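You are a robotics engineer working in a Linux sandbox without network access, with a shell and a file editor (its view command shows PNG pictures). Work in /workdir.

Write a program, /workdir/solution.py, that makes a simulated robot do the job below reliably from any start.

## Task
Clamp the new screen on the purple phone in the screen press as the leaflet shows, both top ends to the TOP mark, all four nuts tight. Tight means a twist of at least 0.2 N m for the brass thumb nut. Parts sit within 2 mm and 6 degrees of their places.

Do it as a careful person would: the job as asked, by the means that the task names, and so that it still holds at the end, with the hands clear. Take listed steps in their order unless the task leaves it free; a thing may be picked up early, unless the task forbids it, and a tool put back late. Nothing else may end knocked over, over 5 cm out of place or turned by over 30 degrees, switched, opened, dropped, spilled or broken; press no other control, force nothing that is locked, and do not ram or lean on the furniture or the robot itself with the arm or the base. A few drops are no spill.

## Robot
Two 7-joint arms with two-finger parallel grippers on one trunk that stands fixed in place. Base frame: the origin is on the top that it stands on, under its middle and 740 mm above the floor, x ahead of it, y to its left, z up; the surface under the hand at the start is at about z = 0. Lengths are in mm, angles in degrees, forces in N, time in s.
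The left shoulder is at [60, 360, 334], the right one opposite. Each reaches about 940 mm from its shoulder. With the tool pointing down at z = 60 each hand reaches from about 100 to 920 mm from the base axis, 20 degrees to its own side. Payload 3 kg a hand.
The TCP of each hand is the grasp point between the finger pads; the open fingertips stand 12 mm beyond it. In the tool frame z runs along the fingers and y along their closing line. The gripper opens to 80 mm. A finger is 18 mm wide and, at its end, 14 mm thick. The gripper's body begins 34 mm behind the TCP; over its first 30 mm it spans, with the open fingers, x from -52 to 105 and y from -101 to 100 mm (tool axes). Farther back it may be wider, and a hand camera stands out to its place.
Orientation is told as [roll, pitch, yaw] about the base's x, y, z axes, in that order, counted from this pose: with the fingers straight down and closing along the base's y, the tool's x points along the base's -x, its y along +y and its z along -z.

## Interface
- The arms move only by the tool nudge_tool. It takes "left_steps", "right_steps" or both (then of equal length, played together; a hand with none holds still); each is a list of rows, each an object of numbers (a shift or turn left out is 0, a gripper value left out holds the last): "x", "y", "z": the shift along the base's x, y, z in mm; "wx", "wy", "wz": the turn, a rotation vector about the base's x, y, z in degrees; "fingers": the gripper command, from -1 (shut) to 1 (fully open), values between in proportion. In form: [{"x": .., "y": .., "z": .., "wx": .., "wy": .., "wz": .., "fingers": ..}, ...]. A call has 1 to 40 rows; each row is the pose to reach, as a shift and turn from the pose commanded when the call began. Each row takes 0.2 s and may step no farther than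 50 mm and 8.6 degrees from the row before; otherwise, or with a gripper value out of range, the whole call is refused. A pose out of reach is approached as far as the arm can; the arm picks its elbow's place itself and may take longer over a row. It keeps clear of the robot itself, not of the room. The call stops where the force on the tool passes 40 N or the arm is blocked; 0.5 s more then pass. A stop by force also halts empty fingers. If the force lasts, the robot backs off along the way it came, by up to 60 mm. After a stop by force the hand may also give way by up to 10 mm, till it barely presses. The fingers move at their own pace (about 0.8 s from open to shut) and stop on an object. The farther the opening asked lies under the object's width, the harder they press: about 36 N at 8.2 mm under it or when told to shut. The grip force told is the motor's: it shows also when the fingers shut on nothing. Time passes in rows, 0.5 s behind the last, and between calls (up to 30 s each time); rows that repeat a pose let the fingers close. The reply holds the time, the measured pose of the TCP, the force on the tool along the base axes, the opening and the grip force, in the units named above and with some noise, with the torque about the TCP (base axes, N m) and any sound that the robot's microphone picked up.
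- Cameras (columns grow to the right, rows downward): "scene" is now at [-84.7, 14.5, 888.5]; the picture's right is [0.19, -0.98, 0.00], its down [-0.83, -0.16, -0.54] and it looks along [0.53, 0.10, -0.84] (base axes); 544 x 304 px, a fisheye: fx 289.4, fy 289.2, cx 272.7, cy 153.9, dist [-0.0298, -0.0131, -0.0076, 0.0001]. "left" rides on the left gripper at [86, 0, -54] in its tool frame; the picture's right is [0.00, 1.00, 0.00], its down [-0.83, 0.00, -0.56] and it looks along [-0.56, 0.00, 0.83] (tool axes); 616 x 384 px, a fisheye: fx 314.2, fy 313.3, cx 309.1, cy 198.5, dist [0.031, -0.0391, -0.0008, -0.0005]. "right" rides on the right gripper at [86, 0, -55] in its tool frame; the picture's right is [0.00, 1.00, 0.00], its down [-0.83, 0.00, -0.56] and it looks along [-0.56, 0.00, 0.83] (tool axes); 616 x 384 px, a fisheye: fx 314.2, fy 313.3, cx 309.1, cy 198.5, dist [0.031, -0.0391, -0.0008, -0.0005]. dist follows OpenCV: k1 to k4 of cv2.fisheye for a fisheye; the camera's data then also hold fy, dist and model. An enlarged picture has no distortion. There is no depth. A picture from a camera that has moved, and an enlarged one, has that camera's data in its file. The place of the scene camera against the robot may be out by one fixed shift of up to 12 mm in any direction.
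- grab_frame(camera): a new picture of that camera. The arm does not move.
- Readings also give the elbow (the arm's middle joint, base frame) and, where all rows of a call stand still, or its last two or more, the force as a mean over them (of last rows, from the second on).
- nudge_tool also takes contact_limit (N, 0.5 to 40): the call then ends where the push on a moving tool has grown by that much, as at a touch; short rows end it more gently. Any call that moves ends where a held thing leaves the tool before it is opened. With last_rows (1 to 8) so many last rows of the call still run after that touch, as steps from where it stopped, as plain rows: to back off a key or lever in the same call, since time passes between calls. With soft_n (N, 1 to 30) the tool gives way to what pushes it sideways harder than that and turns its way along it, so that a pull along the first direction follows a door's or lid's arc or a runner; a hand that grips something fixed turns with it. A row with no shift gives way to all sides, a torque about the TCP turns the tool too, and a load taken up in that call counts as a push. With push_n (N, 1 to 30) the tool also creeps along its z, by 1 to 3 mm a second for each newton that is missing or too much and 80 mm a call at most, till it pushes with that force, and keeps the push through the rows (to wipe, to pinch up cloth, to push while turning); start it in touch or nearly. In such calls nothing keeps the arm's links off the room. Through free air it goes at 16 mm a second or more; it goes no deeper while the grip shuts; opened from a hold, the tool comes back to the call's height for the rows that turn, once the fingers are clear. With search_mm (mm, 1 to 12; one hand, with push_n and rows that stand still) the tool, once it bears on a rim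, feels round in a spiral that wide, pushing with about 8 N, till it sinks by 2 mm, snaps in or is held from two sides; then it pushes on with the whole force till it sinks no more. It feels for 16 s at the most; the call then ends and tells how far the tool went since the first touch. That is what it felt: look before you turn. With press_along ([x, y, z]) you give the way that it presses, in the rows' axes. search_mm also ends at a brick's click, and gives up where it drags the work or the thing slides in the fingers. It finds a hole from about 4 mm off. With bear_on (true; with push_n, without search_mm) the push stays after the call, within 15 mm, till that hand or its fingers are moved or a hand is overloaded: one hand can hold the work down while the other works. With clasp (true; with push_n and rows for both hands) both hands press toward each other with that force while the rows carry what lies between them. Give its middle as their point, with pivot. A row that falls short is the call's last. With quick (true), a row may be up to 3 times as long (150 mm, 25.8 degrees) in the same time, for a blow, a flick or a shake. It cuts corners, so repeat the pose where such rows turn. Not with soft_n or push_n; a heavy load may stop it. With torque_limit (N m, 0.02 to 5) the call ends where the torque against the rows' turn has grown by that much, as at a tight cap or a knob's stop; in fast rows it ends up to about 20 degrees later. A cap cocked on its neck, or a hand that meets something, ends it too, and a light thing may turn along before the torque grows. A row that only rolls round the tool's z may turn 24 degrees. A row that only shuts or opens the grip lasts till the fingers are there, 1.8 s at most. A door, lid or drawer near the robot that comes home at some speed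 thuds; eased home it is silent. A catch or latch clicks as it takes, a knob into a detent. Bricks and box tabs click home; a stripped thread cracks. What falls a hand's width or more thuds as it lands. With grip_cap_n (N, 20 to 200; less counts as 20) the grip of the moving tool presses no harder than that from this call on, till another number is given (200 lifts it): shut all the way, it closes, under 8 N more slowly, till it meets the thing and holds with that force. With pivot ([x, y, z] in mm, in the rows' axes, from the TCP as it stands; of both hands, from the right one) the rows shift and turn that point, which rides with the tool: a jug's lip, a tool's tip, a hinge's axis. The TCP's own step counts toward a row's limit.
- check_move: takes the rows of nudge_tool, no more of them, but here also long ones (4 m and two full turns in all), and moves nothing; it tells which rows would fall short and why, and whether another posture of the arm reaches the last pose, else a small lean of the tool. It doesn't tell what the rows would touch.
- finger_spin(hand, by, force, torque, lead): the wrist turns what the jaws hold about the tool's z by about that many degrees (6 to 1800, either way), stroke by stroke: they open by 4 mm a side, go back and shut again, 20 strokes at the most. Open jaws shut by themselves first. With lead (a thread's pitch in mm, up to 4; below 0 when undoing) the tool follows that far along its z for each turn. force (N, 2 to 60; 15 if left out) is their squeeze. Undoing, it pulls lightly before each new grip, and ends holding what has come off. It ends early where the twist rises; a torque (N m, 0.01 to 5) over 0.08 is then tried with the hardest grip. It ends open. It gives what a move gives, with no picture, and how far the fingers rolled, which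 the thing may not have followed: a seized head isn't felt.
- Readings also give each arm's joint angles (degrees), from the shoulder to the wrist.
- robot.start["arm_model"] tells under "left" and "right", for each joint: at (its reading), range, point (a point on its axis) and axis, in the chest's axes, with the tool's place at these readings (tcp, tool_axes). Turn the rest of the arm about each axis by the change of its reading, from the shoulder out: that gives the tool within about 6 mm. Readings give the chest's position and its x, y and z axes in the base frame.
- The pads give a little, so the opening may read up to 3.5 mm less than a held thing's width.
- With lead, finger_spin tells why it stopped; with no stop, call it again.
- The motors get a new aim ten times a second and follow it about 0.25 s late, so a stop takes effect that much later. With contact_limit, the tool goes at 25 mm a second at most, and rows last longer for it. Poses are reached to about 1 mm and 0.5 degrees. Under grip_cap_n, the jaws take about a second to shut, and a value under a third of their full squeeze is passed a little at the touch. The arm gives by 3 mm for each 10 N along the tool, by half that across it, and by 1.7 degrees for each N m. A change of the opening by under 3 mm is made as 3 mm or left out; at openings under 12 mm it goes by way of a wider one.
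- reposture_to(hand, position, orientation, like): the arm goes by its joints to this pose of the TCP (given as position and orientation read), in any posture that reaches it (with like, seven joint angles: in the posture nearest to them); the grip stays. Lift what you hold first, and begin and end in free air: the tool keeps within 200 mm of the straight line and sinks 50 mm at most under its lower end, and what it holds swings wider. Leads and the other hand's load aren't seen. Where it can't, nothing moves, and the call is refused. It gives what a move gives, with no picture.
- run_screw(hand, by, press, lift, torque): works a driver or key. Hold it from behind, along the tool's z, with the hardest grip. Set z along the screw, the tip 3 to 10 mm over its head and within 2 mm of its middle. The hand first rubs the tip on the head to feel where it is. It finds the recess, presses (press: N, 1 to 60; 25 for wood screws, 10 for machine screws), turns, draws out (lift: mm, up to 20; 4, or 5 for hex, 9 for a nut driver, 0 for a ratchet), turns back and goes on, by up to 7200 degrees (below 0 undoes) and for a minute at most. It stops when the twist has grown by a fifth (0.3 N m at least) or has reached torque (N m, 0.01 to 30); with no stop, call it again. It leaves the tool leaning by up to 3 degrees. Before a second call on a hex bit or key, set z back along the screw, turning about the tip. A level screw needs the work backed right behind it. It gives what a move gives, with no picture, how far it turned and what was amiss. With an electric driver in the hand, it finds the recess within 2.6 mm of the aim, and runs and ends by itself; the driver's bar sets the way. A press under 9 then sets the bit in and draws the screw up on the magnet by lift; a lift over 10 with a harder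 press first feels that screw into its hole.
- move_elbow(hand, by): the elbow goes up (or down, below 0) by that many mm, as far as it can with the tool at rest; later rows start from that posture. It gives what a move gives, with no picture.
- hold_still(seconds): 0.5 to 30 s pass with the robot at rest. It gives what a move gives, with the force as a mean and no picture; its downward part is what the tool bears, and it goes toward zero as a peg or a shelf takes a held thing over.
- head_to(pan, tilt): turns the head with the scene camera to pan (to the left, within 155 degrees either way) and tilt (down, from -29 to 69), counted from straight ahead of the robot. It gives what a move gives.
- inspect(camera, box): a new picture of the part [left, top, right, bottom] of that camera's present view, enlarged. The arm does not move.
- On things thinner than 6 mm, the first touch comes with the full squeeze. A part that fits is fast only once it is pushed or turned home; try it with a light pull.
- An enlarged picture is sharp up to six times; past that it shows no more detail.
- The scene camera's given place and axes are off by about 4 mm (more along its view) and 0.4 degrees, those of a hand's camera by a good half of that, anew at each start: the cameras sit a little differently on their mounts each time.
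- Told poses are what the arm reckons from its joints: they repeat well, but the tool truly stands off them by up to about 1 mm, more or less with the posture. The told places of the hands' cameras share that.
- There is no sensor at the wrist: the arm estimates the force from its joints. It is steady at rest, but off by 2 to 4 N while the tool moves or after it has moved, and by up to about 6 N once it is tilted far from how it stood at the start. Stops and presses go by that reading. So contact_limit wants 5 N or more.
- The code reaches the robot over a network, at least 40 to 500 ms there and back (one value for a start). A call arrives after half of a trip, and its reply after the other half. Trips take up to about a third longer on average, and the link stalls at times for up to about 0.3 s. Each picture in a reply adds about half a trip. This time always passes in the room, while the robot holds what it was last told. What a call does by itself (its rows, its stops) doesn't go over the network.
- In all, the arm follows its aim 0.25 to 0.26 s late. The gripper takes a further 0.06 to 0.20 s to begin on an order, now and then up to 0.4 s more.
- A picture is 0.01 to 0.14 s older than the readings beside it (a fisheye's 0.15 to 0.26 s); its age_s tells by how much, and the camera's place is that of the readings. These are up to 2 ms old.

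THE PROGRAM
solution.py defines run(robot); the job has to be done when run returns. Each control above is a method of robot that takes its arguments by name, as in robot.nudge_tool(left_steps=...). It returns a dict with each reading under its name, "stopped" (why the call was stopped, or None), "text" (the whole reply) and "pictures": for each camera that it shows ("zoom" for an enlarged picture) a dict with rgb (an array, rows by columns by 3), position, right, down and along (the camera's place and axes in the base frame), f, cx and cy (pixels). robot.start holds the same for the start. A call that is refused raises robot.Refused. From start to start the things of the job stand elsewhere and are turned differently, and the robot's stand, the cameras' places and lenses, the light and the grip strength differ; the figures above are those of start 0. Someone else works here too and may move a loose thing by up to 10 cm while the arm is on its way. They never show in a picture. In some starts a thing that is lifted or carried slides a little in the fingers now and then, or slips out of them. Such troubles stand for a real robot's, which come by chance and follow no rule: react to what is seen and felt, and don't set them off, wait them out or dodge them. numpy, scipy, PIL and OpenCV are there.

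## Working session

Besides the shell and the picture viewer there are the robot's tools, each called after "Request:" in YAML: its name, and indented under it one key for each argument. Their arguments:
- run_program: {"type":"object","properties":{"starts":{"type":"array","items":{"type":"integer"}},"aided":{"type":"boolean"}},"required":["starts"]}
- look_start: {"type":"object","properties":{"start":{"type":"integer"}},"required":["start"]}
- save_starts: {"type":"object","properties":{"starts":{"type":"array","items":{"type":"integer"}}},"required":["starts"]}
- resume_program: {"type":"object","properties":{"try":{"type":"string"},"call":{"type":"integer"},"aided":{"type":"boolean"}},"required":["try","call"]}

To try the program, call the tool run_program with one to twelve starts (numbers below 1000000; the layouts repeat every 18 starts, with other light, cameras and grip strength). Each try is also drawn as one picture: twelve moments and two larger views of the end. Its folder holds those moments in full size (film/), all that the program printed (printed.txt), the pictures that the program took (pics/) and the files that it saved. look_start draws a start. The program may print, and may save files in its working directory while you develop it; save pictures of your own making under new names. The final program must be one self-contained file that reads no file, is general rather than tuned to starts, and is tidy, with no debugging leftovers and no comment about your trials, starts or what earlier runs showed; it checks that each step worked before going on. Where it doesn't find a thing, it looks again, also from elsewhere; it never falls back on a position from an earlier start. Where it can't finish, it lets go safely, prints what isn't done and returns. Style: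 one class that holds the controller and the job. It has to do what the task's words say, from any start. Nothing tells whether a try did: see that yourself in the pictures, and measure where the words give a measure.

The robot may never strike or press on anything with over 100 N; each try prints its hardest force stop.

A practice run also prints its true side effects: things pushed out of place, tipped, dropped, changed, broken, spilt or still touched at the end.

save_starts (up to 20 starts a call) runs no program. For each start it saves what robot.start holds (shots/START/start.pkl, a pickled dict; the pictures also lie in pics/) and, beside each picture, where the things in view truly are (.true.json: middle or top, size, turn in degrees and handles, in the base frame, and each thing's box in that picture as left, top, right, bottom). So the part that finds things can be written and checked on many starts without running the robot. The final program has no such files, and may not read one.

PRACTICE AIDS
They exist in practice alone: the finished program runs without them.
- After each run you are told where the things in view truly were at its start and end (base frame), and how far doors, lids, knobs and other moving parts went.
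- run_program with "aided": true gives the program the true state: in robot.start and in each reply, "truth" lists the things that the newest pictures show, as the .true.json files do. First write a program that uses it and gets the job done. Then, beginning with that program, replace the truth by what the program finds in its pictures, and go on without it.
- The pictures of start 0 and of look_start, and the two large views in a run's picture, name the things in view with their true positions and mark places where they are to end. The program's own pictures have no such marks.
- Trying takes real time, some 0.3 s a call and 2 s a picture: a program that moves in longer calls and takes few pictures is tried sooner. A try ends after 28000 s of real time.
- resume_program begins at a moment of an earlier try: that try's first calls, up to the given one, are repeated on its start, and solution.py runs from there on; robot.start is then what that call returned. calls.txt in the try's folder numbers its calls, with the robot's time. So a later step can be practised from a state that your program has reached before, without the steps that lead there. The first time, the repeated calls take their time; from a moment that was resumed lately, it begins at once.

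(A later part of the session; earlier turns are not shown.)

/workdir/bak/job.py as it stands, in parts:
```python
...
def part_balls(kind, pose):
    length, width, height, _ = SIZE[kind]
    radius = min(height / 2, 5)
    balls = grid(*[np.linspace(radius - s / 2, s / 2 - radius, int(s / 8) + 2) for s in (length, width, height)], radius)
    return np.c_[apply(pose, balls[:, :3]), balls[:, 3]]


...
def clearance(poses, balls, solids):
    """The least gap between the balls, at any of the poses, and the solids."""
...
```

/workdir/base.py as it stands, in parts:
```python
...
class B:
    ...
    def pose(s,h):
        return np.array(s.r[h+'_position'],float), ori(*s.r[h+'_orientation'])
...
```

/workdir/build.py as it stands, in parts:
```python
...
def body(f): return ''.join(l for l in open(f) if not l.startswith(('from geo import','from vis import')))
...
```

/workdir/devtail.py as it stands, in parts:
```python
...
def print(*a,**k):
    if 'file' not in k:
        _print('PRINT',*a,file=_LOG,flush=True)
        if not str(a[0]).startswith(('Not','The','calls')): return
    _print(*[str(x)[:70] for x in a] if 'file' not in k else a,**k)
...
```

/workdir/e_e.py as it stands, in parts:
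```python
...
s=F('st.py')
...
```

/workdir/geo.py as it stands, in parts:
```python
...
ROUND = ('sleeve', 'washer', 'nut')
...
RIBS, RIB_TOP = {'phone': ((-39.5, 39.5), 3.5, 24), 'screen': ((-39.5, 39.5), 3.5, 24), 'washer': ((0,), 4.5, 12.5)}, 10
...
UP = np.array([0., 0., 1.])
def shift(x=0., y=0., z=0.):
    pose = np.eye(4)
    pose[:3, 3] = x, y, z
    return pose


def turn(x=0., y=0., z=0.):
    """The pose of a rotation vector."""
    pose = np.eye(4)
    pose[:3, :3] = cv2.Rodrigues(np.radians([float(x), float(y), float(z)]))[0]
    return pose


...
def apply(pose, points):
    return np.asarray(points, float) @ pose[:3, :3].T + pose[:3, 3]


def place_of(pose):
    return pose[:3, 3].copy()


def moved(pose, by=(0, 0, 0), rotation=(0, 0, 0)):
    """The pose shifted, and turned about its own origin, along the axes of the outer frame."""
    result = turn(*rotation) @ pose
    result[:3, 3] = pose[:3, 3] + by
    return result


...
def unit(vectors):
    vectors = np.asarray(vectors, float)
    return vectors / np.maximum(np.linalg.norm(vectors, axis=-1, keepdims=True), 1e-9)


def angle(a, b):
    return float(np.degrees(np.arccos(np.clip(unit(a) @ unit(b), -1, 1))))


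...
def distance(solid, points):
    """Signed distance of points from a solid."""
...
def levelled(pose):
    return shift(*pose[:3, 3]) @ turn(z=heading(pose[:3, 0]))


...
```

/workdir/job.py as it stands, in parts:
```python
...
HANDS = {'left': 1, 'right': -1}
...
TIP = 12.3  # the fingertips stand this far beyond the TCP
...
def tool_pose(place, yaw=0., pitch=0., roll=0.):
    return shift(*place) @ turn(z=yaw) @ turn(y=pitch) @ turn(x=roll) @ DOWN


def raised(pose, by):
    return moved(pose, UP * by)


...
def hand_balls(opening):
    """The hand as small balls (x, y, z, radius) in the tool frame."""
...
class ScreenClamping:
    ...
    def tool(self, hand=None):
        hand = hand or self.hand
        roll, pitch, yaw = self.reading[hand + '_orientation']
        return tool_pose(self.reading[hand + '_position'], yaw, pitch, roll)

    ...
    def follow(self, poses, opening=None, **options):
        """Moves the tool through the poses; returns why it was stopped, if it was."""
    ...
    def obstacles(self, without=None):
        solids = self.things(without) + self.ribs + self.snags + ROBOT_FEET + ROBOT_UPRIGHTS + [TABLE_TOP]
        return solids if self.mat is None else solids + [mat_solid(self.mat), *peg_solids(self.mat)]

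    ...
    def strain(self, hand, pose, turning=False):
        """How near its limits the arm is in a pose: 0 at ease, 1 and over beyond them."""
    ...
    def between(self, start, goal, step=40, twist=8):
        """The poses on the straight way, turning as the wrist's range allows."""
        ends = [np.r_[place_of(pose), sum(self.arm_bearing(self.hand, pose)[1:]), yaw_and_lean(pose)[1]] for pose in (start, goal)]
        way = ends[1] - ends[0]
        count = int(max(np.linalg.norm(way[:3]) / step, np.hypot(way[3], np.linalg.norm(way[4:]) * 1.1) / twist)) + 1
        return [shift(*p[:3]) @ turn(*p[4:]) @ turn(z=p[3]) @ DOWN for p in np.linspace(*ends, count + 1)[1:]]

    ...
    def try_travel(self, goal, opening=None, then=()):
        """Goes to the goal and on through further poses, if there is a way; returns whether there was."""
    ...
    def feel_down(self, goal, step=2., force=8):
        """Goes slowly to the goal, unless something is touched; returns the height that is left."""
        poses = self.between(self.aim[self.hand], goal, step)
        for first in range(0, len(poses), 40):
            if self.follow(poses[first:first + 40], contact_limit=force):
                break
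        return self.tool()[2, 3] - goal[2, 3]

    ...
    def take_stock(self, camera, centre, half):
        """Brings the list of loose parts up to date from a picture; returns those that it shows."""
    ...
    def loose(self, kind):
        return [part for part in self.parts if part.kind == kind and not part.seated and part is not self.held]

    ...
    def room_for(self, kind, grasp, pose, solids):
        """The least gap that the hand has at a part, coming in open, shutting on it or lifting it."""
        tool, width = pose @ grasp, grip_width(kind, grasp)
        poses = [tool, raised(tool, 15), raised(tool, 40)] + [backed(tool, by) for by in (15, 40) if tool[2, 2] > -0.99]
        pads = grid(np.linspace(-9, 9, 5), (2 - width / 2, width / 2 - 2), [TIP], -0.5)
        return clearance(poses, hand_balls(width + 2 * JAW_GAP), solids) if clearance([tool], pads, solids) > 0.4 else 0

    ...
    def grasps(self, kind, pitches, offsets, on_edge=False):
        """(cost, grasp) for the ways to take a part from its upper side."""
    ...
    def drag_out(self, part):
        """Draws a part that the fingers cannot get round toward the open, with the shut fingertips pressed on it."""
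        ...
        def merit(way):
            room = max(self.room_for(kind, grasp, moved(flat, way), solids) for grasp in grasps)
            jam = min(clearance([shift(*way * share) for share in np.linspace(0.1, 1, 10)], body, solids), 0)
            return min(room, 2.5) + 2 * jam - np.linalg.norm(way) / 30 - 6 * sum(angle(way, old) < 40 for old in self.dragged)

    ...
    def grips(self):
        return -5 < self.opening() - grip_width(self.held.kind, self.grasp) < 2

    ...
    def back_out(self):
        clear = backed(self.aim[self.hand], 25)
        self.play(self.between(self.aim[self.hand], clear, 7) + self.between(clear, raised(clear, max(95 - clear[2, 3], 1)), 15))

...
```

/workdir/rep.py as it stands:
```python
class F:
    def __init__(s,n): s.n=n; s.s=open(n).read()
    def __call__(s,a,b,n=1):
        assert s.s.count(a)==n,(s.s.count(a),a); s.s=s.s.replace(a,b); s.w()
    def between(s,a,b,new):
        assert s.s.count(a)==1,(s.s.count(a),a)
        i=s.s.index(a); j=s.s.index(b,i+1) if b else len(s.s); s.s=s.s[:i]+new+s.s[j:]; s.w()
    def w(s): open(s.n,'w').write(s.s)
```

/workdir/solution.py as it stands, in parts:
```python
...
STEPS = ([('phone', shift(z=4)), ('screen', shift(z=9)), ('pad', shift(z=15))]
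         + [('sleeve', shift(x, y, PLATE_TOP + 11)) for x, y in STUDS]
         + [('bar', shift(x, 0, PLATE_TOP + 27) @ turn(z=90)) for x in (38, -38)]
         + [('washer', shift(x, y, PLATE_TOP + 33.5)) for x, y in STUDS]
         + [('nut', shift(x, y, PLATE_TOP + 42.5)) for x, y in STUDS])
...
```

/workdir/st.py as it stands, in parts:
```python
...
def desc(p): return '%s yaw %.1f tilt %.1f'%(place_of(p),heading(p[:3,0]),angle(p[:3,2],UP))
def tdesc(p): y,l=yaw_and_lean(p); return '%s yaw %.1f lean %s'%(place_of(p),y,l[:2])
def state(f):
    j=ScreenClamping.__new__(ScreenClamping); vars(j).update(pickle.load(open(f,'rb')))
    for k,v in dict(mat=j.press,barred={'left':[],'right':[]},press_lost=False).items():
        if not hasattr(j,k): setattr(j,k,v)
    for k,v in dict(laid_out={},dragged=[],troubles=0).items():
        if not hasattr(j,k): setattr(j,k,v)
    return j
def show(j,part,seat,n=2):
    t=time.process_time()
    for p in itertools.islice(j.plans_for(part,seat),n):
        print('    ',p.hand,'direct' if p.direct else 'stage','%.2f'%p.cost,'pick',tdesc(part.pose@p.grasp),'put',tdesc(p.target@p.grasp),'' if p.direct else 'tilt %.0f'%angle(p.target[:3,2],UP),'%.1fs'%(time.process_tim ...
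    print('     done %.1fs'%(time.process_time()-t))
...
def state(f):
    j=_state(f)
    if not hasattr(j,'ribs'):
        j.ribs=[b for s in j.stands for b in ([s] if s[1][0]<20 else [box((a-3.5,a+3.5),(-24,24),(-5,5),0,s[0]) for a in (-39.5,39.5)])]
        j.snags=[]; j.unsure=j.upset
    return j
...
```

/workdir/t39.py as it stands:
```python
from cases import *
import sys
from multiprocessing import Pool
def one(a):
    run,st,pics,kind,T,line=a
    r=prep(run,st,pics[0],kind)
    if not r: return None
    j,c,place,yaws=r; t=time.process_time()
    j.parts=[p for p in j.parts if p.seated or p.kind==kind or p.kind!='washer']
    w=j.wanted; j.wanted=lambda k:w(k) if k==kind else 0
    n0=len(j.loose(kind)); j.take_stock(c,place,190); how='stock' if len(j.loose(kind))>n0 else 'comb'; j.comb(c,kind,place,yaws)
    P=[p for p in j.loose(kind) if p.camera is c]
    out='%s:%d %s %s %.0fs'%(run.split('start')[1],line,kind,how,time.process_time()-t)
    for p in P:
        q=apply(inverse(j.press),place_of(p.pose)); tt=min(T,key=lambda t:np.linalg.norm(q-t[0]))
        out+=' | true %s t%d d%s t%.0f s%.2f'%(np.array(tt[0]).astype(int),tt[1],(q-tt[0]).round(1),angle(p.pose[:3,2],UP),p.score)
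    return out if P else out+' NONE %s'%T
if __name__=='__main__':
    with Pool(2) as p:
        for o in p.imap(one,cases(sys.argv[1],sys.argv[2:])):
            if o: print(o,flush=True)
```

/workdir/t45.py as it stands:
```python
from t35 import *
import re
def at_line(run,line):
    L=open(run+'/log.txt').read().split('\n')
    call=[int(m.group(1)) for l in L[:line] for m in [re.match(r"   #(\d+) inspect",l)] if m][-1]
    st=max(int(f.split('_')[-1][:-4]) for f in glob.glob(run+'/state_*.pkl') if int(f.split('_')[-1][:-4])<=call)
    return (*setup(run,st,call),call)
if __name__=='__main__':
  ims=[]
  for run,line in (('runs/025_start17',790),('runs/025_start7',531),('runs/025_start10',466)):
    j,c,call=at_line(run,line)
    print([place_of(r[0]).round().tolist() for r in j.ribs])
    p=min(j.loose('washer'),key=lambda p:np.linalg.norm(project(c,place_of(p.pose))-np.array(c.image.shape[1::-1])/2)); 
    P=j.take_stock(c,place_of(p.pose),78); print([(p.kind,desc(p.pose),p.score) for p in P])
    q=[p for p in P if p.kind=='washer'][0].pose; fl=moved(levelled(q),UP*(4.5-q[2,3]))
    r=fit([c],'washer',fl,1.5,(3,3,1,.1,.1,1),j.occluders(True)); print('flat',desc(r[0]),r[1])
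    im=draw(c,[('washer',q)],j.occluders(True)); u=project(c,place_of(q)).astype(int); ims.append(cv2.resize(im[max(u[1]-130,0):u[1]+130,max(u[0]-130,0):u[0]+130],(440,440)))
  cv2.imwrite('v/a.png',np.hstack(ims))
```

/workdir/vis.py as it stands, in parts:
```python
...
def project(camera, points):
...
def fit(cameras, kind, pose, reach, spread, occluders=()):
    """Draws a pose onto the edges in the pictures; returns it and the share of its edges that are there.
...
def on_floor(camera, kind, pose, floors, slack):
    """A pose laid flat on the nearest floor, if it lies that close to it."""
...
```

```bash
cd /workdir && python - <<'E'
from rep import F
v=F('vis.py')
v('''    if kind == 'washer':  # a small tilt hardly shows in its outline
        flat, sure = fit([camera], kind, on_floor(camera, kind, pose, floors, 15), 1.5, (3, 3, .01, .01, .01, 1))
''','''    if kind == 'washer' and 0 < angle(pose[:3, 2], UP) < 15:  # a small tilt hardly shows in its outline
        flat, sure = fit([camera], kind, on_floor(camera, kind, levelled(pose), floors, 4), 1.5, (3, 3, .01, .01, .01, 1))
''')
E
cat > t48.py <<'E'
from t45 import *
for run,line in (('runs/025_start17',790),('runs/025_start7',531)):
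    j,c,call=at_line(run,line)
    print([place_of(r[0]).round().tolist() for r in j.ribs])
    p=min(j.loose('washer'),key=lambda p:np.linalg.norm(project(c,place_of(p.pose))-np.array(c.image.shape[1::-1])/2)); 
    P=j.take_stock(c,place_of(p.pose),78); print([(p.kind,desc(p.pose),p.score) for p in P])
    print([place_of(r[0]).round().tolist() for r in j.ribs])
    q=[p for p in P if p.kind=='washer'][0]
    j.barred={'left':[],'right':[]}
    show(j,q,STEPS[12][1])
E
python t48.py; sed -n 785,800p runs/025_start17/log.txt | cut -c1-200; (python t39.py 024 washer; python t39.py 025 washer) | cut -c1-250
```

```text
[[223.0, 310.0, 5.0], [223.0, 231.0, 5.0], [307.0, 310.0, 5.0], [307.0, 231.0, 5.0], [277.0, -230.0, 5.0], [276.0, -275.0, 5.0], [216.0, -230.0, 5.0], [216.0, -275.0, 5.0]]
[('nut', '[ 172.67 -256.72   10.5 ] yaw -87.8 tilt 0.0', np.float64(0.9809758842912142)), ('washer', '[ 193.96 -274.5     4.5 ] yaw 135.3 tilt 0.0', np.float64(0.9725129823743529))]
[[223.0, 310.0, 5.0], [223.0, 231.0, 5.0], [307.0, 310.0, 5.0], [307.0, 231.0, 5.0], [277.0, -230.0, 5.0], [276.0, -275.0, 5.0], [216.0, -230.0, 5.0]]
     done 2.2s
[[274.0, 209.0, 5.0], [274.0, 130.0, 5.0], [359.0, 209.0, 5.0], [359.0, 130.0, 5.0], [329.0, -329.0, 5.0], [269.0, -329.0, 5.0], [269.0, -374.0, 5.0], [329.0, -374.0, 5.0], [349.0, -243.0, 5.0]]
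[('washer', '[ 346.03 -246.38    4.5 ] yaw 68.4 tilt 0.0', np.float64(1.0533427483547926))]
[[274.0, 209.0, 5.0], [274.0, 130.0, 5.0], [359.0, 209.0, 5.0], [359.0, 130.0, 5.0], [329.0, -329.0, 5.0], [269.0, -329.0, 5.0], [269.0, -374.0, 5.0], [329.0, -374.0, 5.0]]
     left direct 3.37 pick [ 346.03 -246.38   16.1 ] yaw -171.6 lean [-0.  0.] put [ 365.3 -103.1   60.1] yaw -180.0 lean [-0.  0.]  1.2s
     left direct 3.37 pick [ 346.03 -246.38   16.1 ] yaw 158.4 lean [0. 0.] put [ 365.3 -103.1   60.1] yaw -180.0 lean [-0.  0.]  1.2s
     done 1.2s
   #570 t959 nudge_tool l  p[226.1, -283.2, 94.1] o[-0.1, 20.3, -15.0] F[0.0, -1.7, -1.8] w79.9 g0 el[213, 121, 495] q7=58 q4=89 q3=27
   #571 inspect {'camera': 'left', 'box': [199, 67, 418, 286]}
STOCK 0.2s 
     nut [ 172.67 -256.72   10.5 ] yaw -87.1 tilt 0.0 0.98 TRUE [315.0, -117.0, 11.0] yaw -29.0 tilt 0 
     washer [ 193.9  -274.54    5.78] yaw 134.1 tilt 11.6 0.97 TRUE [195.0, -275.0, 5.0] yaw -166.0 tilt 180
PRINT-ish DRAG washer [ 193.9  -274.54    5.78] yaw 134.1 tilt 11.6
PRINT there is no way to take the washer
===== recover call 571
   #573 t977 nudge_tool l  p[226.2, -283.0, 125.2] o[-0.1, 20.3, -15.0] F[-1.5, -0.7, -1.9] w79.9 g0 el[209, 129, 510] q7=58 q4=89 q3=28
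   #575 t984 nudge_tool l  p[225.7, -282.7, 95.3] o[0.0, 19.9, -15.0] F[-0.2, -0.5, 0.4] w79.9 g0 el[212, 121, 496] q7=58 q4=89 q3=27
   #576 inspect {'camera': 'left', 'box': [198, 66, 417, 285]}
STOCK 0.2s 
     nut [ 172.81 -256.8    10.5 ] yaw -80.2 tilt 0.0 0.98 TRUE [315.0, -117.0, 11.0] yaw -29.0 tilt 0 
     washer [ 194.16 -274.66    5.07] yaw 136.0 tilt 12.1 0.96 TRUE [195.0, -275.0, 5.0] yaw -166.0 tilt 180
PRINT-ish DRAG washer [ 194.16 -274.66    5.07] yaw 136.0 tilt 12.1
PRINT there is no way to take the washer
0:506 washer comb 14s NONE [([38.0, -52.0, 32.0], 0), ([310.0, -44.0, -4.0], 0), ([-38.0, 52.0, 32.0], 0), ([119.0, -131.0, -8.0], 90)]
0:569 washer stock 14s | true [ -3 -51   0] t0 d[-0.3 -2.9 -5. ] t0 s0.91
1:527 washer stock 3s | true [-17 -56   0] t0 d[ -35.4 -149.8   -8.7] t37 s1.00
3:458 washer stock 2s | true [265  16  -4] t0 d[-1.7  1.5 -1. ] t0 s0.89 | true [265 -44  -4] t0 d[ 4.8 -1.1 -8. ] t0 s0.96 | true [201 -47 -11] t0 d[-1.   1.7 -1. ] t0 s1.02
6:435 washer stock 3s | true [265 -44  -4] t0 d[ 6.4 -4.  -8. ] t0 s0.95 | true [211  -1 -11] t0 d[ 1.2  0.5 -1. ] t0 s1.02
6:471 washer stock 2s | true [107 -51 -11] t0 d[ 0.9  0.5 -1. ] t0 s0.94 | true [211  -1 -11] t0 d[ 1.1  0.2 -1. ] t0 s1.02
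7:479 washer comb 9s | true [ 74 -51   0] t0 d[-4.   4.1  5. ] t37 s0.86
9:425 washer stock 2s | true [175 -13 -11] t0 d[-1.8  1.   4.2] t4 s1.01
9:460 washer stock 2s | true [ 75 -81 -11] t180 d[-0.1 -1.1 -1. ] t0 s0.89
12:422 washer stock 2s | true [265 -45  -4] t0 d[ 0.9  1.1 -1. ] t0 s0.98 | true [204  -2 -12] t0 d[1.1 0.7 0. ] t0 s1.03
12:461 washer stock 3s | true [ 87 -41   0] t0 d[ 0.9 -0.2 -5. ] t0 s1.04
12:496 washer stock 3s | true [ 86 -41   0] t0 d[2.  3.9 6.1] t0 s0.88
17:488 washer stock 3s | true [69 56  0] t180 d[ 1.5 -3.1 -5. ] t0 s0.84
0:445 washer stock 2s | true [175 -47 -11] t0 d[-0.1 -2.4 -1. ] t0 s0.97
4:575 washer stock 2s | true [116 -38 -12] t180 d[-0.6 -0.6  0. ] t0 s0.94
6:517 washer comb 0s NONE [([258.0, -51.0, -4.0], 90), ([-38.0, 53.0, 32.0], 0), ([38.0, -52.0, 32.0], 0), ([-38.0, -51.0, 32.0], 0)]
6:740 washer comb 5s NONE [([-144.0, 101.0, -4.0], 90), ([-38.0, 53.0, 32.0], 0), ([38.0, -51.0, 32.0], 0), ([-38.0, -51.0, 32.0], 0)]
6:821 washer stock 2s | true [-153  106  -12] t0 d[ 0.8 -0.3  0. ] t0 s0.96
7:519 washer stock 2s | true [182  32 -11] t0 d[-4.  4.  6.] t0 s1.02
10:454 washer stock 2s | true [87 11  0] t0 d[ 0.9 -2.7 -5. ] t0 s0.89
17:436 washer stock 2s | true [182 -10 -11] t0 d[ 0.5 -1.7 -1. ] t0 s0.98
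17:542 washer stock 1s | true [310 -68 -11] t180 d[-1.3  0.4  2.9] t40 s0.79 | true [182 -10 -11] t0 d[ 0.6 -1.3 -1. ] t0 s0.88
17:691 washer stock 2s | true [177  -5 -11] t0 d[ 0.6 -0.7 -1. ] t0 s0.98 | true [310 -68 -11] t180 d[ 0.1  0.1 -1. ] t0 s1.02
```

```bash
cd /workdir && python - <<'E'
from rep import F
f=F('job.py')
f('''        if near and kind in ROUND:  # no rib is where a part lies
            self.ribs = [rib for rib in self.ribs if clearance([pose], part_balls(kind, np.eye(4)), [rib]) > -2]
''','''        if near and pose[2, 3] < RIB_TOP:  # no rib can be where a part lies that low
            self.ribs = [rib for rib in self.ribs if distance(rib, place_of(pose)) > 4]
''')
E
cat > t48.py <<'E'
from t45 import *
for run,line in (('runs/025_start17',790),):
    j,c,call=at_line(run,line)
    p=min(j.loose('washer'),key=lambda p:np.linalg.norm(project(c,place_of(p.pose))-np.array(c.image.shape[1::-1])/2)); 
    P=j.take_stock(c,place_of(p.pose),78); print([(p.kind,desc(p.pose),p.score) for p in P])
    q=[p for p in P if p.kind=='washer'][0]
    j.barred={'left':[],'right':[]}
    S=j.obstacles(q)
    print([(place_of(s[0]).round().tolist(),s[1].round().tolist()) for s in S if distance(s,place_of(q.pose))<50])
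    for cost,g in j.grasps('washer',(0,15,30,42,-15,-30,-42),(0,)):
        T=q.pose@g; r=j.room_for('washer',g,q.pose,S); st=[max(j.strain(h,T),j.strain(h,raised(T,45))) for h in HANDS]
        if r>0.4 or min(st)<1 and r>-1.2: print('%.1f'%cost,tdesc(T),'room %.1f'%r,np.round(st,2))
E
python t48.py | head -60
```

```text
[('nut', '[ 172.67 -256.72   10.5 ] yaw -87.8 tilt 0.0', np.float64(0.9809758842912142)), ('washer', '[ 193.96 -274.5     4.5 ] yaw 135.3 tilt 0.0', np.float64(0.9725129823743529))]
[([173.0, -257.0, 10.0], [13.0, 13.0, 8.0]), ([216.0, -230.0, 5.0], [4.0, 12.0, 5.0]), ([216.0, -275.0, 5.0], [4.0, 12.0, 5.0]), ([28.0, -360.0, 25.0], [122.0, 110.0, 25.0]), ([300.0, 0.0, -100.0], [600.0, 900.0, 100.0]), ([302.0, 35.0, 2.0], [335.0, 139.0, 2.0])]
2.0 [ 193.96 -274.5    12.65] yaw 135.3 lean [-21.1  -21.32] room 0.0 [0.93 1.67]
2.8 [ 193.96 -274.5    11.14] yaw 135.3 lean [-29.54 -29.85] room 0.0 [0.52 1.41]
1.0 [ 193.96 -274.5    13.88] yaw 135.3 lean [10.55 10.66] room 0.0 [0.84 1.71]
2.0 [ 193.96 -274.5    12.65] yaw 135.3 lean [21.1  21.32] room 0.0 [0.35 1.42]
2.8 [ 193.96 -274.5    11.14] yaw 135.3 lean [29.54 29.85] room 0.0 [0.89 1.09]
1.0 [ 193.96 -274.5    13.88] yaw 150.3 lean [ 7.43 13.03] room 0.0 [0.62 1.64]
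2.0 [ 193.96 -274.5    12.65] yaw 150.3 lean [14.86 26.06] room 0.0 [0.12 1.28]
2.8 [ 193.96 -274.5    11.14] yaw 150.3 lean [20.81 36.48] room 0.0 [0.59 0.91]
1.0 [ 193.96 -274.5    13.88] yaw 165.3 lean [ 3.81 14.51] room 0.0 [0.44 1.58]
2.0 [ 193.96 -274.5    12.65] yaw 165.3 lean [ 7.61 29.02] room 0.0 [0.   1.15]
2.8 [ 193.96 -274.5    11.14] yaw 165.3 lean [10.66 40.63] room 0.0 [0.21 0.76]
1.0 [ 193.96 -274.5    13.88] yaw -179.7 lean [-0.08 15.  ] room 0.0 [0.31 1.52]
2.0 [ 193.96 -274.5    12.65] yaw -179.7 lean [-0.16 30.  ] room 0.0 [0.   1.06]
2.8 [ 193.96 -274.5    11.14] yaw -179.7 lean [-0.22 42.  ] room 0.0 [0.   0.64]
1.0 [ 193.96 -274.5    13.88] yaw -164.7 lean [-3.96 14.47] room 0.0 [0.22 1.49]
2.0 [ 193.96 -274.5    12.65] yaw -164.7 lean [-7.92 28.94] room 0.0 [0.   0.99]
2.8 [ 193.96 -274.5    11.14] yaw -164.7 lean [-11.08  40.51] room 0.0 [0.   0.57]
1.0 [ 193.96 -274.5    13.88] yaw -149.7 lean [-7.57 12.95] room 0.0 [0.19 1.48]
2.0 [ 193.96 -274.5    12.65] yaw -149.7 lean [-15.14  25.9 ] room 0.0 [0.   0.97]
2.8 [ 193.96 -274.5    11.14] yaw -149.7 lean [-21.19  36.26] room 0.0 [0.   0.61]
1.0 [ 193.96 -274.5    13.88] yaw -134.7 lean [-10.66  10.55] room 0.0 [0.21 1.48]
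2.0 [ 193.96 -274.5    12.65] yaw -134.7 lean [-21.32  21.1 ] room 0.0 [0.   0.98]
2.8 [ 193.96 -274.5    11.14] yaw -134.7 lean [-29.85  29.54] room 0.0 [0.   0.76]
1.0 [ 193.96 -274.5    13.88] yaw -119.7 lean [-13.03   7.43] room 0.0 [0.28 1.51]
2.0 [ 193.96 -274.5    12.65] yaw -119.7 lean [-26.06  14.86] room 0.0 [0.   1.03]
2.8 [ 193.96 -274.5    11.14] yaw -119.7 lean [-36.48  20.81] room 0.0 [0.   0.91]
1.0 [ 193.96 -274.5    13.88] yaw -104.7 lean [-14.51   3.81] room 0.0 [0.4  1.56]
2.0 [ 193.96 -274.5    12.65] yaw -104.7 lean [-29.02   7.61] room 0.0 [0.   1.12]
2.8 [ 193.96 -274.5    11.14] yaw -104.7 lean [-40.63  10.66] room 0.0 [0.   1.05]
1.0 [ 193.96 -274.5    13.88] yaw -89.7 lean [-15.    -0.08] room 0.0 [0.57 1.62]
2.0 [ 193.96 -274.5    12.65] yaw -89.7 lean [-30.    -0.16] room 0.0 [0.   1.28]
2.8 [ 193.96 -274.5    11.14] yaw -89.7 lean [-42.    -0.22] room 0.0 [0.  1.2]
1.0 [ 193.96 -274.5    13.88] yaw -74.7 lean [-14.47  -3.96] room 0.0 [0.77 1.69]
2.0 [ 193.96 -274.5    12.65] yaw -74.7 lean [-28.94  -7.92] room 0.0 [0.09 1.45]
2.8 [ 193.96 -274.5    11.14] yaw -74.7 lean [-40.51 -11.08] room 0.0 [0.   1.35]
2.0 [ 193.96 -274.5    12.65] yaw -59.7 lean [25.9  15.14] room 0.0 [0.61 1.57]
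2.0 [ 193.96 -274.5    12.65] yaw -59.7 lean [-25.9  -15.14] room 0.0 [0.48 1.53]
2.8 [ 193.96 -274.5    11.14] yaw -59.7 lean [-36.26 -21.19] room 0.0 [0.   1.41]
1.0 [ 193.96 -274.5    13.88] yaw -44.7 lean [10.55 10.66] room 0.0 [0.84 1.71]
2.0 [ 193.96 -274.5    12.65] yaw -44.7 lean [21.1  21.32] room 0.0 [0.35 1.42]
2.8 [ 193.96 -274.5    11.14] yaw -44.7 lean [29.54 29.85] room 0.0 [0.89 1.09]
2.0 [ 193.96 -274.5    12.65] yaw -44.7 lean [-21.1  -21.32] room 0.0 [0.93 1.67]
2.8 [ 193.96 -274.5    11.14] yaw -44.7 lean [-29.54 -29.85] room 0.0 [0.52 1.41]
1.0 [ 193.96 -274.5    13.88] yaw -29.7 lean [ 7.43 13.03] room 0.0 [0.62 1.64]
2.0 [ 193.96 -274.5    12.65] yaw -29.7 lean [14.86 26.06] room 0.0 [0.12 1.28]
2.8 [ 193.96 -274.5    11.14] yaw -29.7 lean [20.81 36.48] room 0.0 [0.59 0.91]
1.0 [ 193.96 -274.5    13.88] yaw -14.7 lean [ 3.81 14.51] room 0.0 [0.44 1.58]
2.0 [ 193.96 -274.5    12.65] yaw -14.7 lean [ 7.61 29.02] room 0.0 [0.01 1.15]
2.8 [ 193.96 -274.5    11.14] yaw -14.7 lean [10.66 40.63] room 0.0 [0.21 0.76]
1.0 [ 193.96 -274.5    13.88] yaw 0.3 lean [-0.08 15.  ] room 0.0 [0.34 1.52]
2.0 [ 193.96 -274.5    12.65] yaw 0.3 lean [-0.16 30.  ] room 0.0 [0.27 1.06]
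2.8 [ 193.96 -274.5    11.14] yaw 0.3 lean [-0.22 42.  ] room 0.0 [0.22 0.64]
1.0 [ 193.96 -274.5    13.88] yaw 15.3 lean [-3.96 14.47] room 0.0 [0.61 1.49]
2.0 [ 193.96 -274.5    12.65] yaw 15.3 lean [-7.92 28.94] room 0.0 [0.53 0.99]
2.8 [ 193.96 -274.5    11.14] yaw 15.3 lean [-11.08  40.51] room 0.0 [0.48 0.57]
1.0 [ 193.96 -274.5    13.88] yaw 30.3 lean [-7.57 12.95] room 0.0 [0.89 1.48]
2.0 [ 193.96 -274.5    12.65] yaw 30.3 lean [-15.14  25.9 ] room 0.0 [0.81 0.97]
2.8 [ 193.96 -274.5    11.14] yaw 30.3 lean [-21.19  36.26] room 0.0 [0.75 0.54]Exception ignored on flushing sys.stdout:
BrokenPipeError: [Errno 32] Broken pipe
```

```bash
cd /workdir && sed -i 's/if r>0.4 or min(st)<1 and r>-1.2:/if r>0.4 or cost==0 and min(st)<1.2:/' t48.py && python t48.py | head -40; python - <<'E'
import sys; sys.path.insert(0,'/workdir')
from st import *
j=state('/workdir/runs/025_start17/state_571.pkl')
print('     '+' '.join('%4d'%y for y in range(-480,481,40)))
for x in range(130,520,30):
    print('%4d '%x+' '.join('%4.1f'%min(max(j.strain(h,tool_pose((x,y,16),yaw)),j.strain(h,tool_pose((x,y,61),yaw))) for h in HANDS for yaw in range(0,360,30)) for y in range(-480,481,40)))
E
```

```text
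[('nut', '[ 172.67 -256.72   10.5 ] yaw -87.8 tilt 0.0', np.float64(0.9809758842912142)), ('washer', '[ 193.96 -274.5     4.5 ] yaw 135.3 tilt 0.0', np.float64(0.9725129823743529))]
[([173.0, -257.0, 10.0], [13.0, 13.0, 8.0]), ([216.0, -230.0, 5.0], [4.0, 12.0, 5.0]), ([216.0, -275.0, 5.0], [4.0, 12.0, 5.0]), ([28.0, -360.0, 25.0], [122.0, 110.0, 25.0]), ([300.0, 0.0, -100.0], [600.0, 900.0, 100.0]), ([302.0, 35.0, 2.0], [335.0, 139.0, 2.0])]
     -480 -440 -400 -360 -320 -280 -240 -200 -160 -120  -80  -40    0   40   80  120  160  200  240  280  320  360  400  440  480
 130  1.6  2.1  2.1  2.1  2.1  2.1  1.6  1.0  0.4  0.0  0.0  0.0  0.1  0.0  0.0  0.0  0.4  1.0  1.6  2.1  2.6  2.7  2.6  2.1  1.6
 160  1.3  1.8  2.1  2.1  2.1  1.8  1.3  0.8  0.2  0.0  0.0  0.0  0.1  0.0  0.0  0.0  0.2  0.8  1.3  1.8  2.1  2.2  2.1  1.8  1.3
 190  1.0  1.4  1.6  1.7  1.6  1.4  1.0  0.5  0.0  0.0  0.0  0.0  0.0  0.0  0.0  0.0  0.0  0.5  1.0  1.4  1.6  1.7  1.6  1.4  1.0
 220  1.0  1.0  1.2  1.2  1.2  0.9  0.6  0.1  0.0  0.0  0.0  0.0  0.0  0.0  0.0  0.0  0.0  0.1  0.6  0.9  1.2  1.2  1.2  1.0  1.0
 250  1.0  1.0  0.8  0.7  0.7  0.5  0.2  0.0  0.0  0.0  0.0  0.0  0.0  0.0  0.0  0.0  0.0  0.0  0.2  0.5  0.7  0.7  0.8  1.0  1.0
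 280  1.0  1.0  0.9  0.4  0.2  0.0  0.0  0.0  0.0  0.0  0.0  0.0  0.0  0.0  0.0  0.0  0.0  0.0  0.0  0.0  0.2  0.4  0.9  1.0  1.0
 310  0.9  1.0  1.0  0.6  0.1  0.0  0.0  0.0  0.0  0.0  0.0  0.0  0.0  0.0  0.0  0.0  0.0  0.0  0.0  0.0  0.1  0.6  1.0  1.0  1.0
 340  0.7  0.8  0.9  0.7  0.2  0.0  0.0  0.0  0.0  0.0  0.0  0.0  0.0  0.0  0.0  0.0  0.0  0.0  0.0  0.0  0.2  0.7  1.0  1.0  1.0
 370  0.4  0.5  0.6  0.6  0.4  0.0  0.0  0.0  0.0  0.0  0.0  0.0  0.0  0.0  0.0  0.0  0.0  0.0  0.0  0.0  0.4  0.9  1.0  1.0  0.8
 400  0.2  0.3  0.3  0.4  0.3  0.1  0.0  0.0  0.0  0.0  0.0  0.0  0.0  0.0  0.0  0.0  0.0  0.0  0.0  0.1  0.5  0.7  0.6  0.5  0.8
 430  0.0  0.0  0.1  0.1  0.1  0.0  0.0  0.0  0.0  0.0  0.0  0.0  0.0  0.0  0.0  0.0  0.0  0.0  0.0  0.0  0.1  0.2  0.3  0.5  0.8
 460  0.0  0.0  0.0  0.0  0.0  0.0  0.0  0.0  0.0  0.0  0.0  0.0  0.0  0.0  0.0  0.0  0.0  0.0  0.0  0.0  0.0  0.0  0.3  0.5  0.8
 490  0.0  0.0  0.0  0.0  0.0  0.0  0.0  0.0  0.0  0.0  0.0  0.0  0.0  0.0  0.0  0.0  0.0  0.0  0.0  0.0  0.0  0.0  0.3  0.5  0.8
```

```bash
cd /workdir && python - <<'E'
from rep import F
f=F('job.py')
f('''            corner = 0 if kind == 'washer' else 9 * np.sin(np.radians(abs(pitch)))  # a washer touches the pads' middle only
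''','''            corner = 9 * np.sin(np.radians(abs(pitch))) * (kind != 'washer' or rank > 0)  # beside a rib it may hang lower
''')
f.between('''        def merit(way):''','''    def grips(self):''','''        def merit(way):
            spot = moved(flat, way)
            room = max(self.room_for(kind, grasp, spot, solids) for grasp in grasps)
            strain = min(self.strain(hand, spot @ grasp) for hand in HANDS for grasp in grasps)
            jam = min(clearance([shift(*way * share) for share in np.linspace(0.1, 1, 10)], body, solids), 0)
            tried = sum(angle(way, old) < 40 for old in self.dragged)
            return min(room, 2.5) - 4 * max(strain - 0.8, 0) + 2 * jam - np.linalg.norm(way) / 30 - 6 * tried

        ways = [turn(z=direction)[:3, 0] * length for direction in range(0, 360, 15) for length in (14, 28, 50)]
        holds = [(0, 5), (0, 13)] if kind in ROUND else [(0, 5), (40, 5), (-40, 5)]
        for way, (along, ahead) in itertools.product(sorted(ways, key=merit, reverse=True)[:24], holds):
            spot = apply(part.pose, (along, 0, 0)) + ahead * unit(way)
            spot[2] = (body[:, 2] + body[:, 3])[np.linalg.norm((body[:, :3] - spot)[:, :2], axis=1) < 14].max() - 1.5
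            steps = [shift(*way * share) for share in np.linspace(0, 1, int(np.linalg.norm(way) / 2))]
            for pitch, yaw in itertools.product((0, 25, -25) if ahead < 9 else (0,), range(0, 360, 15)):
                pose = tool_pose(spot, yaw, pitch) @ shift(9 * np.sign(pitch), 0, -TIP)
                path = [raised(pose, 20)] + [step @ pose for step in steps[::3]]
                if (max(self.strain(self.hand, on_way) for on_way in path[::2]) < 0.9 and clearance(path, hand_balls(0), solids) > 1
                        and self.try_travel(raised(pose, 55), 0, [raised(pose, 22)])):
                    self.dragged.append(way)
                    self.feel_down(raised(pose, -8), 1.5, 6)
                    self.follow([step @ self.aim[self.hand] for step in steps], push_n=7, press_along=[0, 0, -1])
                    self.aim[self.hand], part.pose = self.tool(), moved(part.pose, way / 2)
                    return self.back_out()
        raise RuntimeError('there is no way to take the ' + kind)

''')
E
cat > t48.py <<'E'
from t45 import *
for p in (25,-25):
    T=tool_pose((0,0,0),30,p)@shift(9*np.sign(p),0,-TIP); print([apply(T,(x,0,TIP)).round(1) for x in (-9,9)])
for run,line in (('runs/025_start17',790),):
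    j,c,call=at_line(run,line)
    p=min(j.loose('washer'),key=lambda p:np.linalg.norm(project(c,place_of(p.pose))-np.array(c.image.shape[1::-1])/2)); 
    P=j.take_stock(c,place_of(p.pose),78); print([(p.kind,desc(p.pose),p.score) for p in P])
    q=[p for p in P if p.kind=='washer'][0]
    j.barred={'left':[],'right':[]}
    show(j,q,STEPS[12][1])
    j.try_travel=lambda g,o,t:print('travel',tdesc(g),j.dragged) or 1/0
    t=time.process_time()
    try: j.drag_out(q)
    except Exception as e: print(e,time.process_time()-t)
E
python t48.py
```

```text
[array([0., 0., 0.]), array([-14.1,  -8.2,   7.6])]
[array([14.1,  8.2,  7.6]), array([0., 0., 0.])]
[('nut', '[ 172.67 -256.72   10.5 ] yaw -87.8 tilt 0.0', np.float64(0.9809758842912142)), ('washer', '[ 193.96 -274.5     4.5 ] yaw 135.3 tilt 0.0', np.float64(0.9725129823743529))]
     left direct 4.55 pick [ 193.96 -274.5    17.7 ] yaw -14.7 lean [ 3.04 11.61] put [314.79  -2.64  61.7 ] yaw 0.1 lean [-0.03 12.  ]  0.6s
     left direct 4.55 pick [ 193.96 -274.5    17.7 ] yaw 165.3 lean [ 3.04 11.61] put [314.79  -2.64  61.7 ] yaw -179.9 lean [-0.03 12.  ]  0.6s
     done 0.6s
travel [ 195.4  -280.13   75.95] yaw -135.0 lean [-17.68  17.68] []
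division by zero 1.613091949
```

```bash
cd /workdir; sed -n 135,178p runs/025_start1/log.txt | cut -c1-210; echo; sed -n 172,204p runs/025_start4/log.txt | cut -c1-210; grep -h "SEAT pad" runs/02[245]*/log.txt
```

```text
   #84 t126 nudge_tool r {'grip_cap_n': 22} p[423.9, 240.1, 17.5] o[-0.1, 0.0, 34.0] F[1.1, -0.1, 0.6] w48.0 g19 el[162, -73, 451] q7=11 q4=86 q3=-21
   #85 t128 nudge_tool r  p[424.3, 240.1, 59.1] o[-0.1, 0.0, 34.0] F[0.6, -0.5, -0.6] w48.2 g19 el[157, -83, 477] q7=12 q4=88 q3=-22
   #87 t133 nudge_tool r  p[262.2, -65.2, 55.2] o[-0.2, -0.2, 90.3] F[1.0, -2.3, -1.4] w47.8 g18 el[116, -235, 630] q7=-47 q4=162 q3=-14
   #88 inspect {'camera': 'right', 'box': [117, 0, 501, 384]}
  fit sight_in_hand squeezed pad 0.42 d[ 1.6   0.35 -1.2 ] r[-0.   -0.63  0.11]
INHAND pad d[-9.67 -0.64 -3.52] r[-0.   -0.7  -0.07] now [ -9.85  -0.73 -13.02] yaw -0.2 tilt 0.7
  fit sight_press press 0.83 d[-0.12  0.23  0.16] r[0.03 0.04 0.03]
PRESS d[-0.12  0.23  0.16] r[0.03 0.04 0.03]
   #89 t135 nudge_tool r  p[262.4, -55.5, 58.6] o[-0.1, 0.5, 90.2] F[1.1, -0.7, 0.0] w47.8 g18 el[110, -232, 630] q7=-46 q4=160 q3=-19
   #90 t137 nudge_tool r {'contact_limit': 8} p[261.8, -54.8, 47.4] o[-0.1, 0.5, 90.2] F[0.5, -0.8, -0.8] w47.8 g18 el[114, -219, 624] q7=-48 q4=160 q3=-15 STOP stopped in row 10 (right hand): F changed by as m
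FELT d[-0.07  0.26  4.33] r[ 0.17 -0.04 -0.09]
   #91 t144 nudge_tool r {'push_n': 8, 'search_mm': 2, 'press_along': [0, 0, -1]} p[259.4, -61.4, 47.0] o[-0.1, 0.6, 89.7] F[3.9, -3.5, 6.0] w47.8 g18 el[115, -222, 625] q7=-48 q4=161 q3=-15
      TEXT ['the right tool went since the first touch: [-2.4, -6.6, -0.5]']
   #92 t145 nudge_tool r  p[257.2, -61.7, 55.3] o[-0.1, 0.7, 89.7] F[0.7, 1.2, -1.8] w47.8 g18 el[110, -232, 630] q7=-45 q4=162 q3=-18
   #93 inspect {'camera': 'right', 'box': [117, 0, 501, 384]}
  fit sight_in_hand squeezed pad 0.63 d[ 1.23  0.61 -0.95] r[-0.01 -1.91 -0.58]
INHAND pad d[ 8.87  1.06 -2.12] r[0.   0.36 0.26] now [ -0.98   0.33 -15.14] yaw 0.1 tilt 0.4
  fit sight_press press 0.84 d[-0.19  0.16  0.41] r[-0.08  0.05  0.06]
PRESS d[-0.19  0.16  0.41] r[-0.08  0.05  0.06]
   #94 t147 nudge_tool r  p[260.8, -63.9, 58.5] o[-0.1, 0.6, 90.3] F[0.8, -1.5, -2.2] w47.8 g18 el[111, -237, 632] q7=-46 q4=162 q3=-19
   #95 t150 nudge_tool r {'contact_limit': 8} p[260.8, -63.8, 46.9] o[-0.1, 0.6, 90.2] F[1.2, -2.4, -0.1] w47.8 g18 el[116, -223, 625] q7=-49 q4=161 q3=-14 STOP stopped in row 11 (right hand): F changed by as m
FELT d[-2.12  0.21  1.35] r[-0.18 -0.05  0.13]
   #96 t152 nudge_tool r  p[260.8, -63.8, 46.8] o[-0.1, 0.6, 90.2] F[1.1, -1.9, -0.3] w56.8 g0 el[116, -223, 625] q7=-49 q4=161 q3=-14
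   #97 t154 nudge_tool r  p[261.2, -63.9, 94.5] o[-0.1, 0.6, 90.2] F[1.6, -1.6, -0.9] w56.8 g0 el[107, -287, 649] q7=-34 q4=163 q3=-26
   #99 t156 nudge_tool r  p[261.9, -65.3, 146.6] o[-0.1, 0.2, 90.3] F[0.5, -0.8, 0.4] w79.8 g0 el[97, -357, 658] q7=-27 q4=164 q3=-26
   #100 inspect {'camera': 'right', 'box': [126, 0, 490, 363]}
  fit sight_press press 0.83 d[0.25 0.19 0.04] r[-0.09  0.02 -0.01]
PRESS d[0.25 0.19 0.04] r[-0.09  0.02 -0.01]
SEAT pad d[-0.02  1.96  0.59] r[0.09 0.48 0.16]
PRINT the pad is not seen to sit in its place
===== recover call 100
   #102 t158 nudge_tool r  p[262.0, -65.3, 151.3] o[-0.1, 0.2, 90.3] F[-0.6, -1.2, -0.9] w79.8 g0 el[96, -363, 659] q7=-26 q4=164 q3=-26
   #104 t162 nudge_tool r  p[262.6, -65.7, 146.9] o[0.0, -0.1, 180.0] F[1.9, -1.0, 0.1] w79.8 g0 el[115, -371, 656] q7=-112 q4=163 q3=-41
   #105 inspect {'camera': 'right', 'box': [126, 0, 490, 363]}
  fit sight_press press 0.85 d[-0.1  -0.11  0.05] r[-0.06 -0.06  0.03]
PRESS d[-0.1  -0.11  0.05] r[-0.06 -0.06  0.03]
SEAT pad d[-0.16  0.66  1.6 ] r[-5.42 -0.64  0.38]
   #107 t165 reposture_to r  p[262.7, -65.6, 147.0] o[0.0, -0.2, -180.0] F[3.1, 0.3, 0.6] w79.8 g0 el[73, -341, 660] q7=-125 q4=164 q3=-0
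   #108 t168 nudge_tool r  p[261.0, -65.0, 151.0] o[0.1, 0.0, 90.1] F[1.0, 0.1, 0.6] w79.8 g0 el[57, -337, 660] q7=-39 q4=164 q3=13
   #109 inspect {'camera': 'right', 'box': [164, 9, 456, 301]}
STOCK 0.6s 
     pad [260.75 -65.02  31.5 ] yaw 90.3 tilt 0.0 1.08 TRUE [261.0, -65.0, 32.0] yaw -90.0 tilt 0 
     sleeve [365.09 -71.    14.  ] yaw 48.6 tilt 0.0 0.99 TRUE [365.0, -71.0, 14.0] yaw 89.0 tilt 0
PLAN True pad direct right cost 1.15 pick [260.75 -65.02  40.8 ] yaw 90.3 lean [0. 0.] put [262.78 -65.28  40.8 ] yaw 90.1 lean [0. 0.]

PRESS d[-0.06  0.24  0.23] r[ 0.11 -0.02  0.06]
   #118 t162 nudge_tool l  p[262.8, 24.9, 57.3] o[0.4, 3.9, -89.7] F[0.2, 2.2, 1.2] w47.6 g23 el[141, 235, 625] q7=-22 q4=154 q3=2
   #119 t165 nudge_tool l {'contact_limit': 8} p[263.2, 25.3, 46.2] o[0.3, 3.8, -89.8] F[-0.3, 2.3, 1.5] w47.6 g22 el[147, 226, 619] q7=-22 q4=154 q3=1 STOP stopped in row 11 (left hand): F changed by as much a
FELT d[0.38 0.01 4.38] r[-0.2  -0.18  0.08]
   #120 t182 nudge_tool l {'push_n': 8, 'search_mm': 2, 'press_along': [0, 0, -1]} p[265.0, 29.6, 45.8] o[0.4, 3.8, -90.5] F[-6.3, 1.5, 9.9] w47.6 g23 el[150, 228, 619] q7=-22 q4=154 q3=2
      TEXT ['the left tool went since the first touch: [1.9, 4.2, -0.5]']
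   #121 t184 nudge_tool l  p[266.6, 30.6, 54.2] o[0.4, 3.8, -90.0] F[-1.9, 1.3, 0.7] w47.6 g22 el[146, 236, 624] q7=-22 q4=155 q3=3
   #122 inspect {'camera': 'left', 'box': [114, 0, 498, 384]}
  fit sight_in_hand squeezed pad 0.65 d[ 1.07 -0.31 -2.12] r[-0.    0.23  0.02]
INHAND pad d[10.1 -0.3 -1.5] r[-0.    0.11  0.01] now [ -0.61  -0.86 -13.87] yaw -180.0 tilt 3.8
  fit sight_press press 0.77 d[-0.06 -0.04  0.37] r[ 0.1  -0.03  0.07]
PRESS d[-0.06 -0.04  0.37] r[ 0.1  -0.03  0.07]
   #123 t185 nudge_tool l  p[264.7, 36.1, 56.8] o[-0.1, 3.8, -89.2] F[-1.2, 0.7, -0.7] w47.6 g23 el[144, 241, 626] q7=-23 q4=156 q3=4
   #124 t188 nudge_tool l {'contact_limit': 8} p[264.5, 35.9, 45.8] o[0.1, 3.8, -89.2] F[-1.1, -0.2, 1.5] w47.6 g22 el[150, 231, 620] q7=-22 q4=155 q3=2 STOP stopped in row 11 (left hand): F changed by as much 
FELT d[1.39 0.89 1.63] r[-0.08  0.03  0.69]
   #125 t189 nudge_tool l  p[264.6, 35.9, 45.8] o[0.1, 3.8, -89.2] F[-0.8, -0.4, 0.8] w57.6 g0 el[150, 231, 620] q7=-22 q4=155 q3=2
   #126 t192 nudge_tool l  p[263.6, 34.5, 94.9] o[0.1, 3.8, -89.2] F[-0.4, 0.2, 1.5] w57.6 g0 el[118, 272, 643] q7=-25 q4=157 q3=6
   #128 t193 nudge_tool l  p[263.1, 35.9, 146.5] o[-0.1, 0.0, -89.6] F[0.7, 1.3, 1.9] w79.6 g0 el[81, 319, 657] q7=-33 q4=159 q3=6
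   #129 inspect {'camera': 'left', 'box': [124, 0, 489, 364]}
  fit sight_press press 0.78 d[0.12 0.06 0.2 ] r[0.13 0.03 0.02]
PRESS d[0.12 0.06 0.2 ] r[0.13 0.03 0.02]
SEAT pad d[ 1.09 -1.75  0.59] r[-0.7  -0.38  0.93]
PRINT the pad is not seen to sit in its place
===== recover call 129
   #131 t195 nudge_tool l  p[263.7, 35.7, 151.6] o[-0.1, 0.0, -89.6] F[-0.5, 2.3, 0.9] w79.6 g0 el[78, 323, 658] q7=-33 q4=159 q3=6
   #133 t197 nudge_tool l  p[263.5, 36.1, 149.2] o[-0.1, 0.1, -52.1] F[-0.7, 2.8, 0.1] w79.6 g0 el[76, 319, 658] q7=4 q4=159 q3=10
   #134 t198 nudge_tool l  p[263.0, 35.1, 147.6] o[0.1, 0.1, -14.8] F[-1.6, 1.2, 0.1] w79.6 g0 el[75, 316, 657] q7=40 q4=159 q3=15
   #135 t200 nudge_tool l  p[263.3, 35.3, 146.5] o[0.1, 0.0, 0.0] F[-0.5, 2.6, 0.7] w79.6 g0 el[75, 315, 657] q7=55 q4=159 q3=16
   #136 inspect {'camera': 'left', 'box': [124, 0, 490, 365]}
  fit sight_press press 0.79 d[ 0.22  0.02 -0.24] r[ 0.13 -0.01 -0.04]
PRESS d[ 0.22  0.02 -0.24] r[ 0.13 -0.01 -0.04]
SEAT pad d[-1.36  1.46  0.3 ] r[-0.14  0.15  0.77]
   #138 t202 nudge_tool l  p[263.2, 36.3, 149.4] o[0.0, 0.2, -45.0] F[-0.9, 1.0, 0.1] w79.6 g0 el[75, 319, 658] q7=10 q4=159 q3=12
SEAT pad d[-0.18  0.3   0.73] r[0.26 0.52 0.06]
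SEAT pad d[ 0.36 -0.11  0.63] r[-0.21  0.57 -0.12]
SEAT pad d[ 0.35 -0.46  0.83] r[ 0.07  0.58 -0.13]
SEAT pad d[ 0.06 -0.57  0.53] r[-0.09  0.3   0.06]
SEAT pad d[ 0.37 -0.34  0.76] r[0.1  0.51 0.06]
SEAT pad d[-0.27 -0.79  0.4 ] r[-0.28 -0.77  0.2 ]
SEAT pad d[-0.1  -0.69  0.94] r[ 0.27 -0.71 -0.43]
SEAT pad d[ 0.2  -0.36  0.07] r[-0.4  -0.6   0.58]
SEAT pad d[ 0.35 -0.36  0.67] r[-0.11  0.48  0.23]
SEAT pad d[ 0.3  -0.37  0.59] r[-0.05  0.5  -0.06]
SEAT pad d[-0.11 -0.37  0.73] r[-0.06  0.61  0.05]
SEAT pad d[ 0.26 -0.65  0.85] r[-0.19  0.79  0.19]
SEAT pad d[ 0.28 -0.35  0.53] r[ 0.27  0.52 -0.15]
SEAT pad d[ 0.32 -0.79  0.7 ] r[0.09 0.46 0.12]
SEAT pad d[ 0.22 -0.32  0.68] r[-0.01  0.64 -0.14]
SEAT pad d[ 0.48 -0.6   0.57] r[-0.26  0.47 -0.16]
SEAT pad d[ 0.61 -0.82  0.25] r[-0.14 -0.57  0.13]
SEAT pad d[-0.7   0.05  0.78] r[ 0.19 -0.58  0.13]
SEAT pad d[-0.01 -0.54  0.75] r[ 0.21  0.6  -0.13]
SEAT pad d[0.12 0.09 0.95] r[0.1  0.55 0.23]
SEAT pad d[-0.02  1.96  0.59] r[0.09 0.48 0.16]
SEAT pad d[-0.16  0.66  1.6 ] r[-5.42 -0.64  0.38]
SEAT pad d[-0.05 -0.35  0.68] r[0.06 0.54 0.19]
SEAT pad d[-0.24 -0.36  0.83] r[-0.11  0.63  0.  ]
SEAT pad d[-0.01 -0.22  0.72] r[-0.08  0.55 -0.2 ]
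SEAT pad d[-0.25 -0.19  0.57] r[-0.08  0.33  0.24]
SEAT pad d[ 1.09 -1.75  0.59] r[-0.7  -0.38  0.93]
SEAT pad d[-1.36  1.46  0.3 ] r[-0.14  0.15  0.77]
SEAT pad d[ 0.2  -0.69  0.48] r[-0.17 -0.9   0.01]
SEAT pad d[ 0.21 -0.33  0.1 ] r[-0.07 -0.75  0.21]
SEAT pad d[ 0.16 -0.15  0.54] r[-0.26  0.45  0.19]
```

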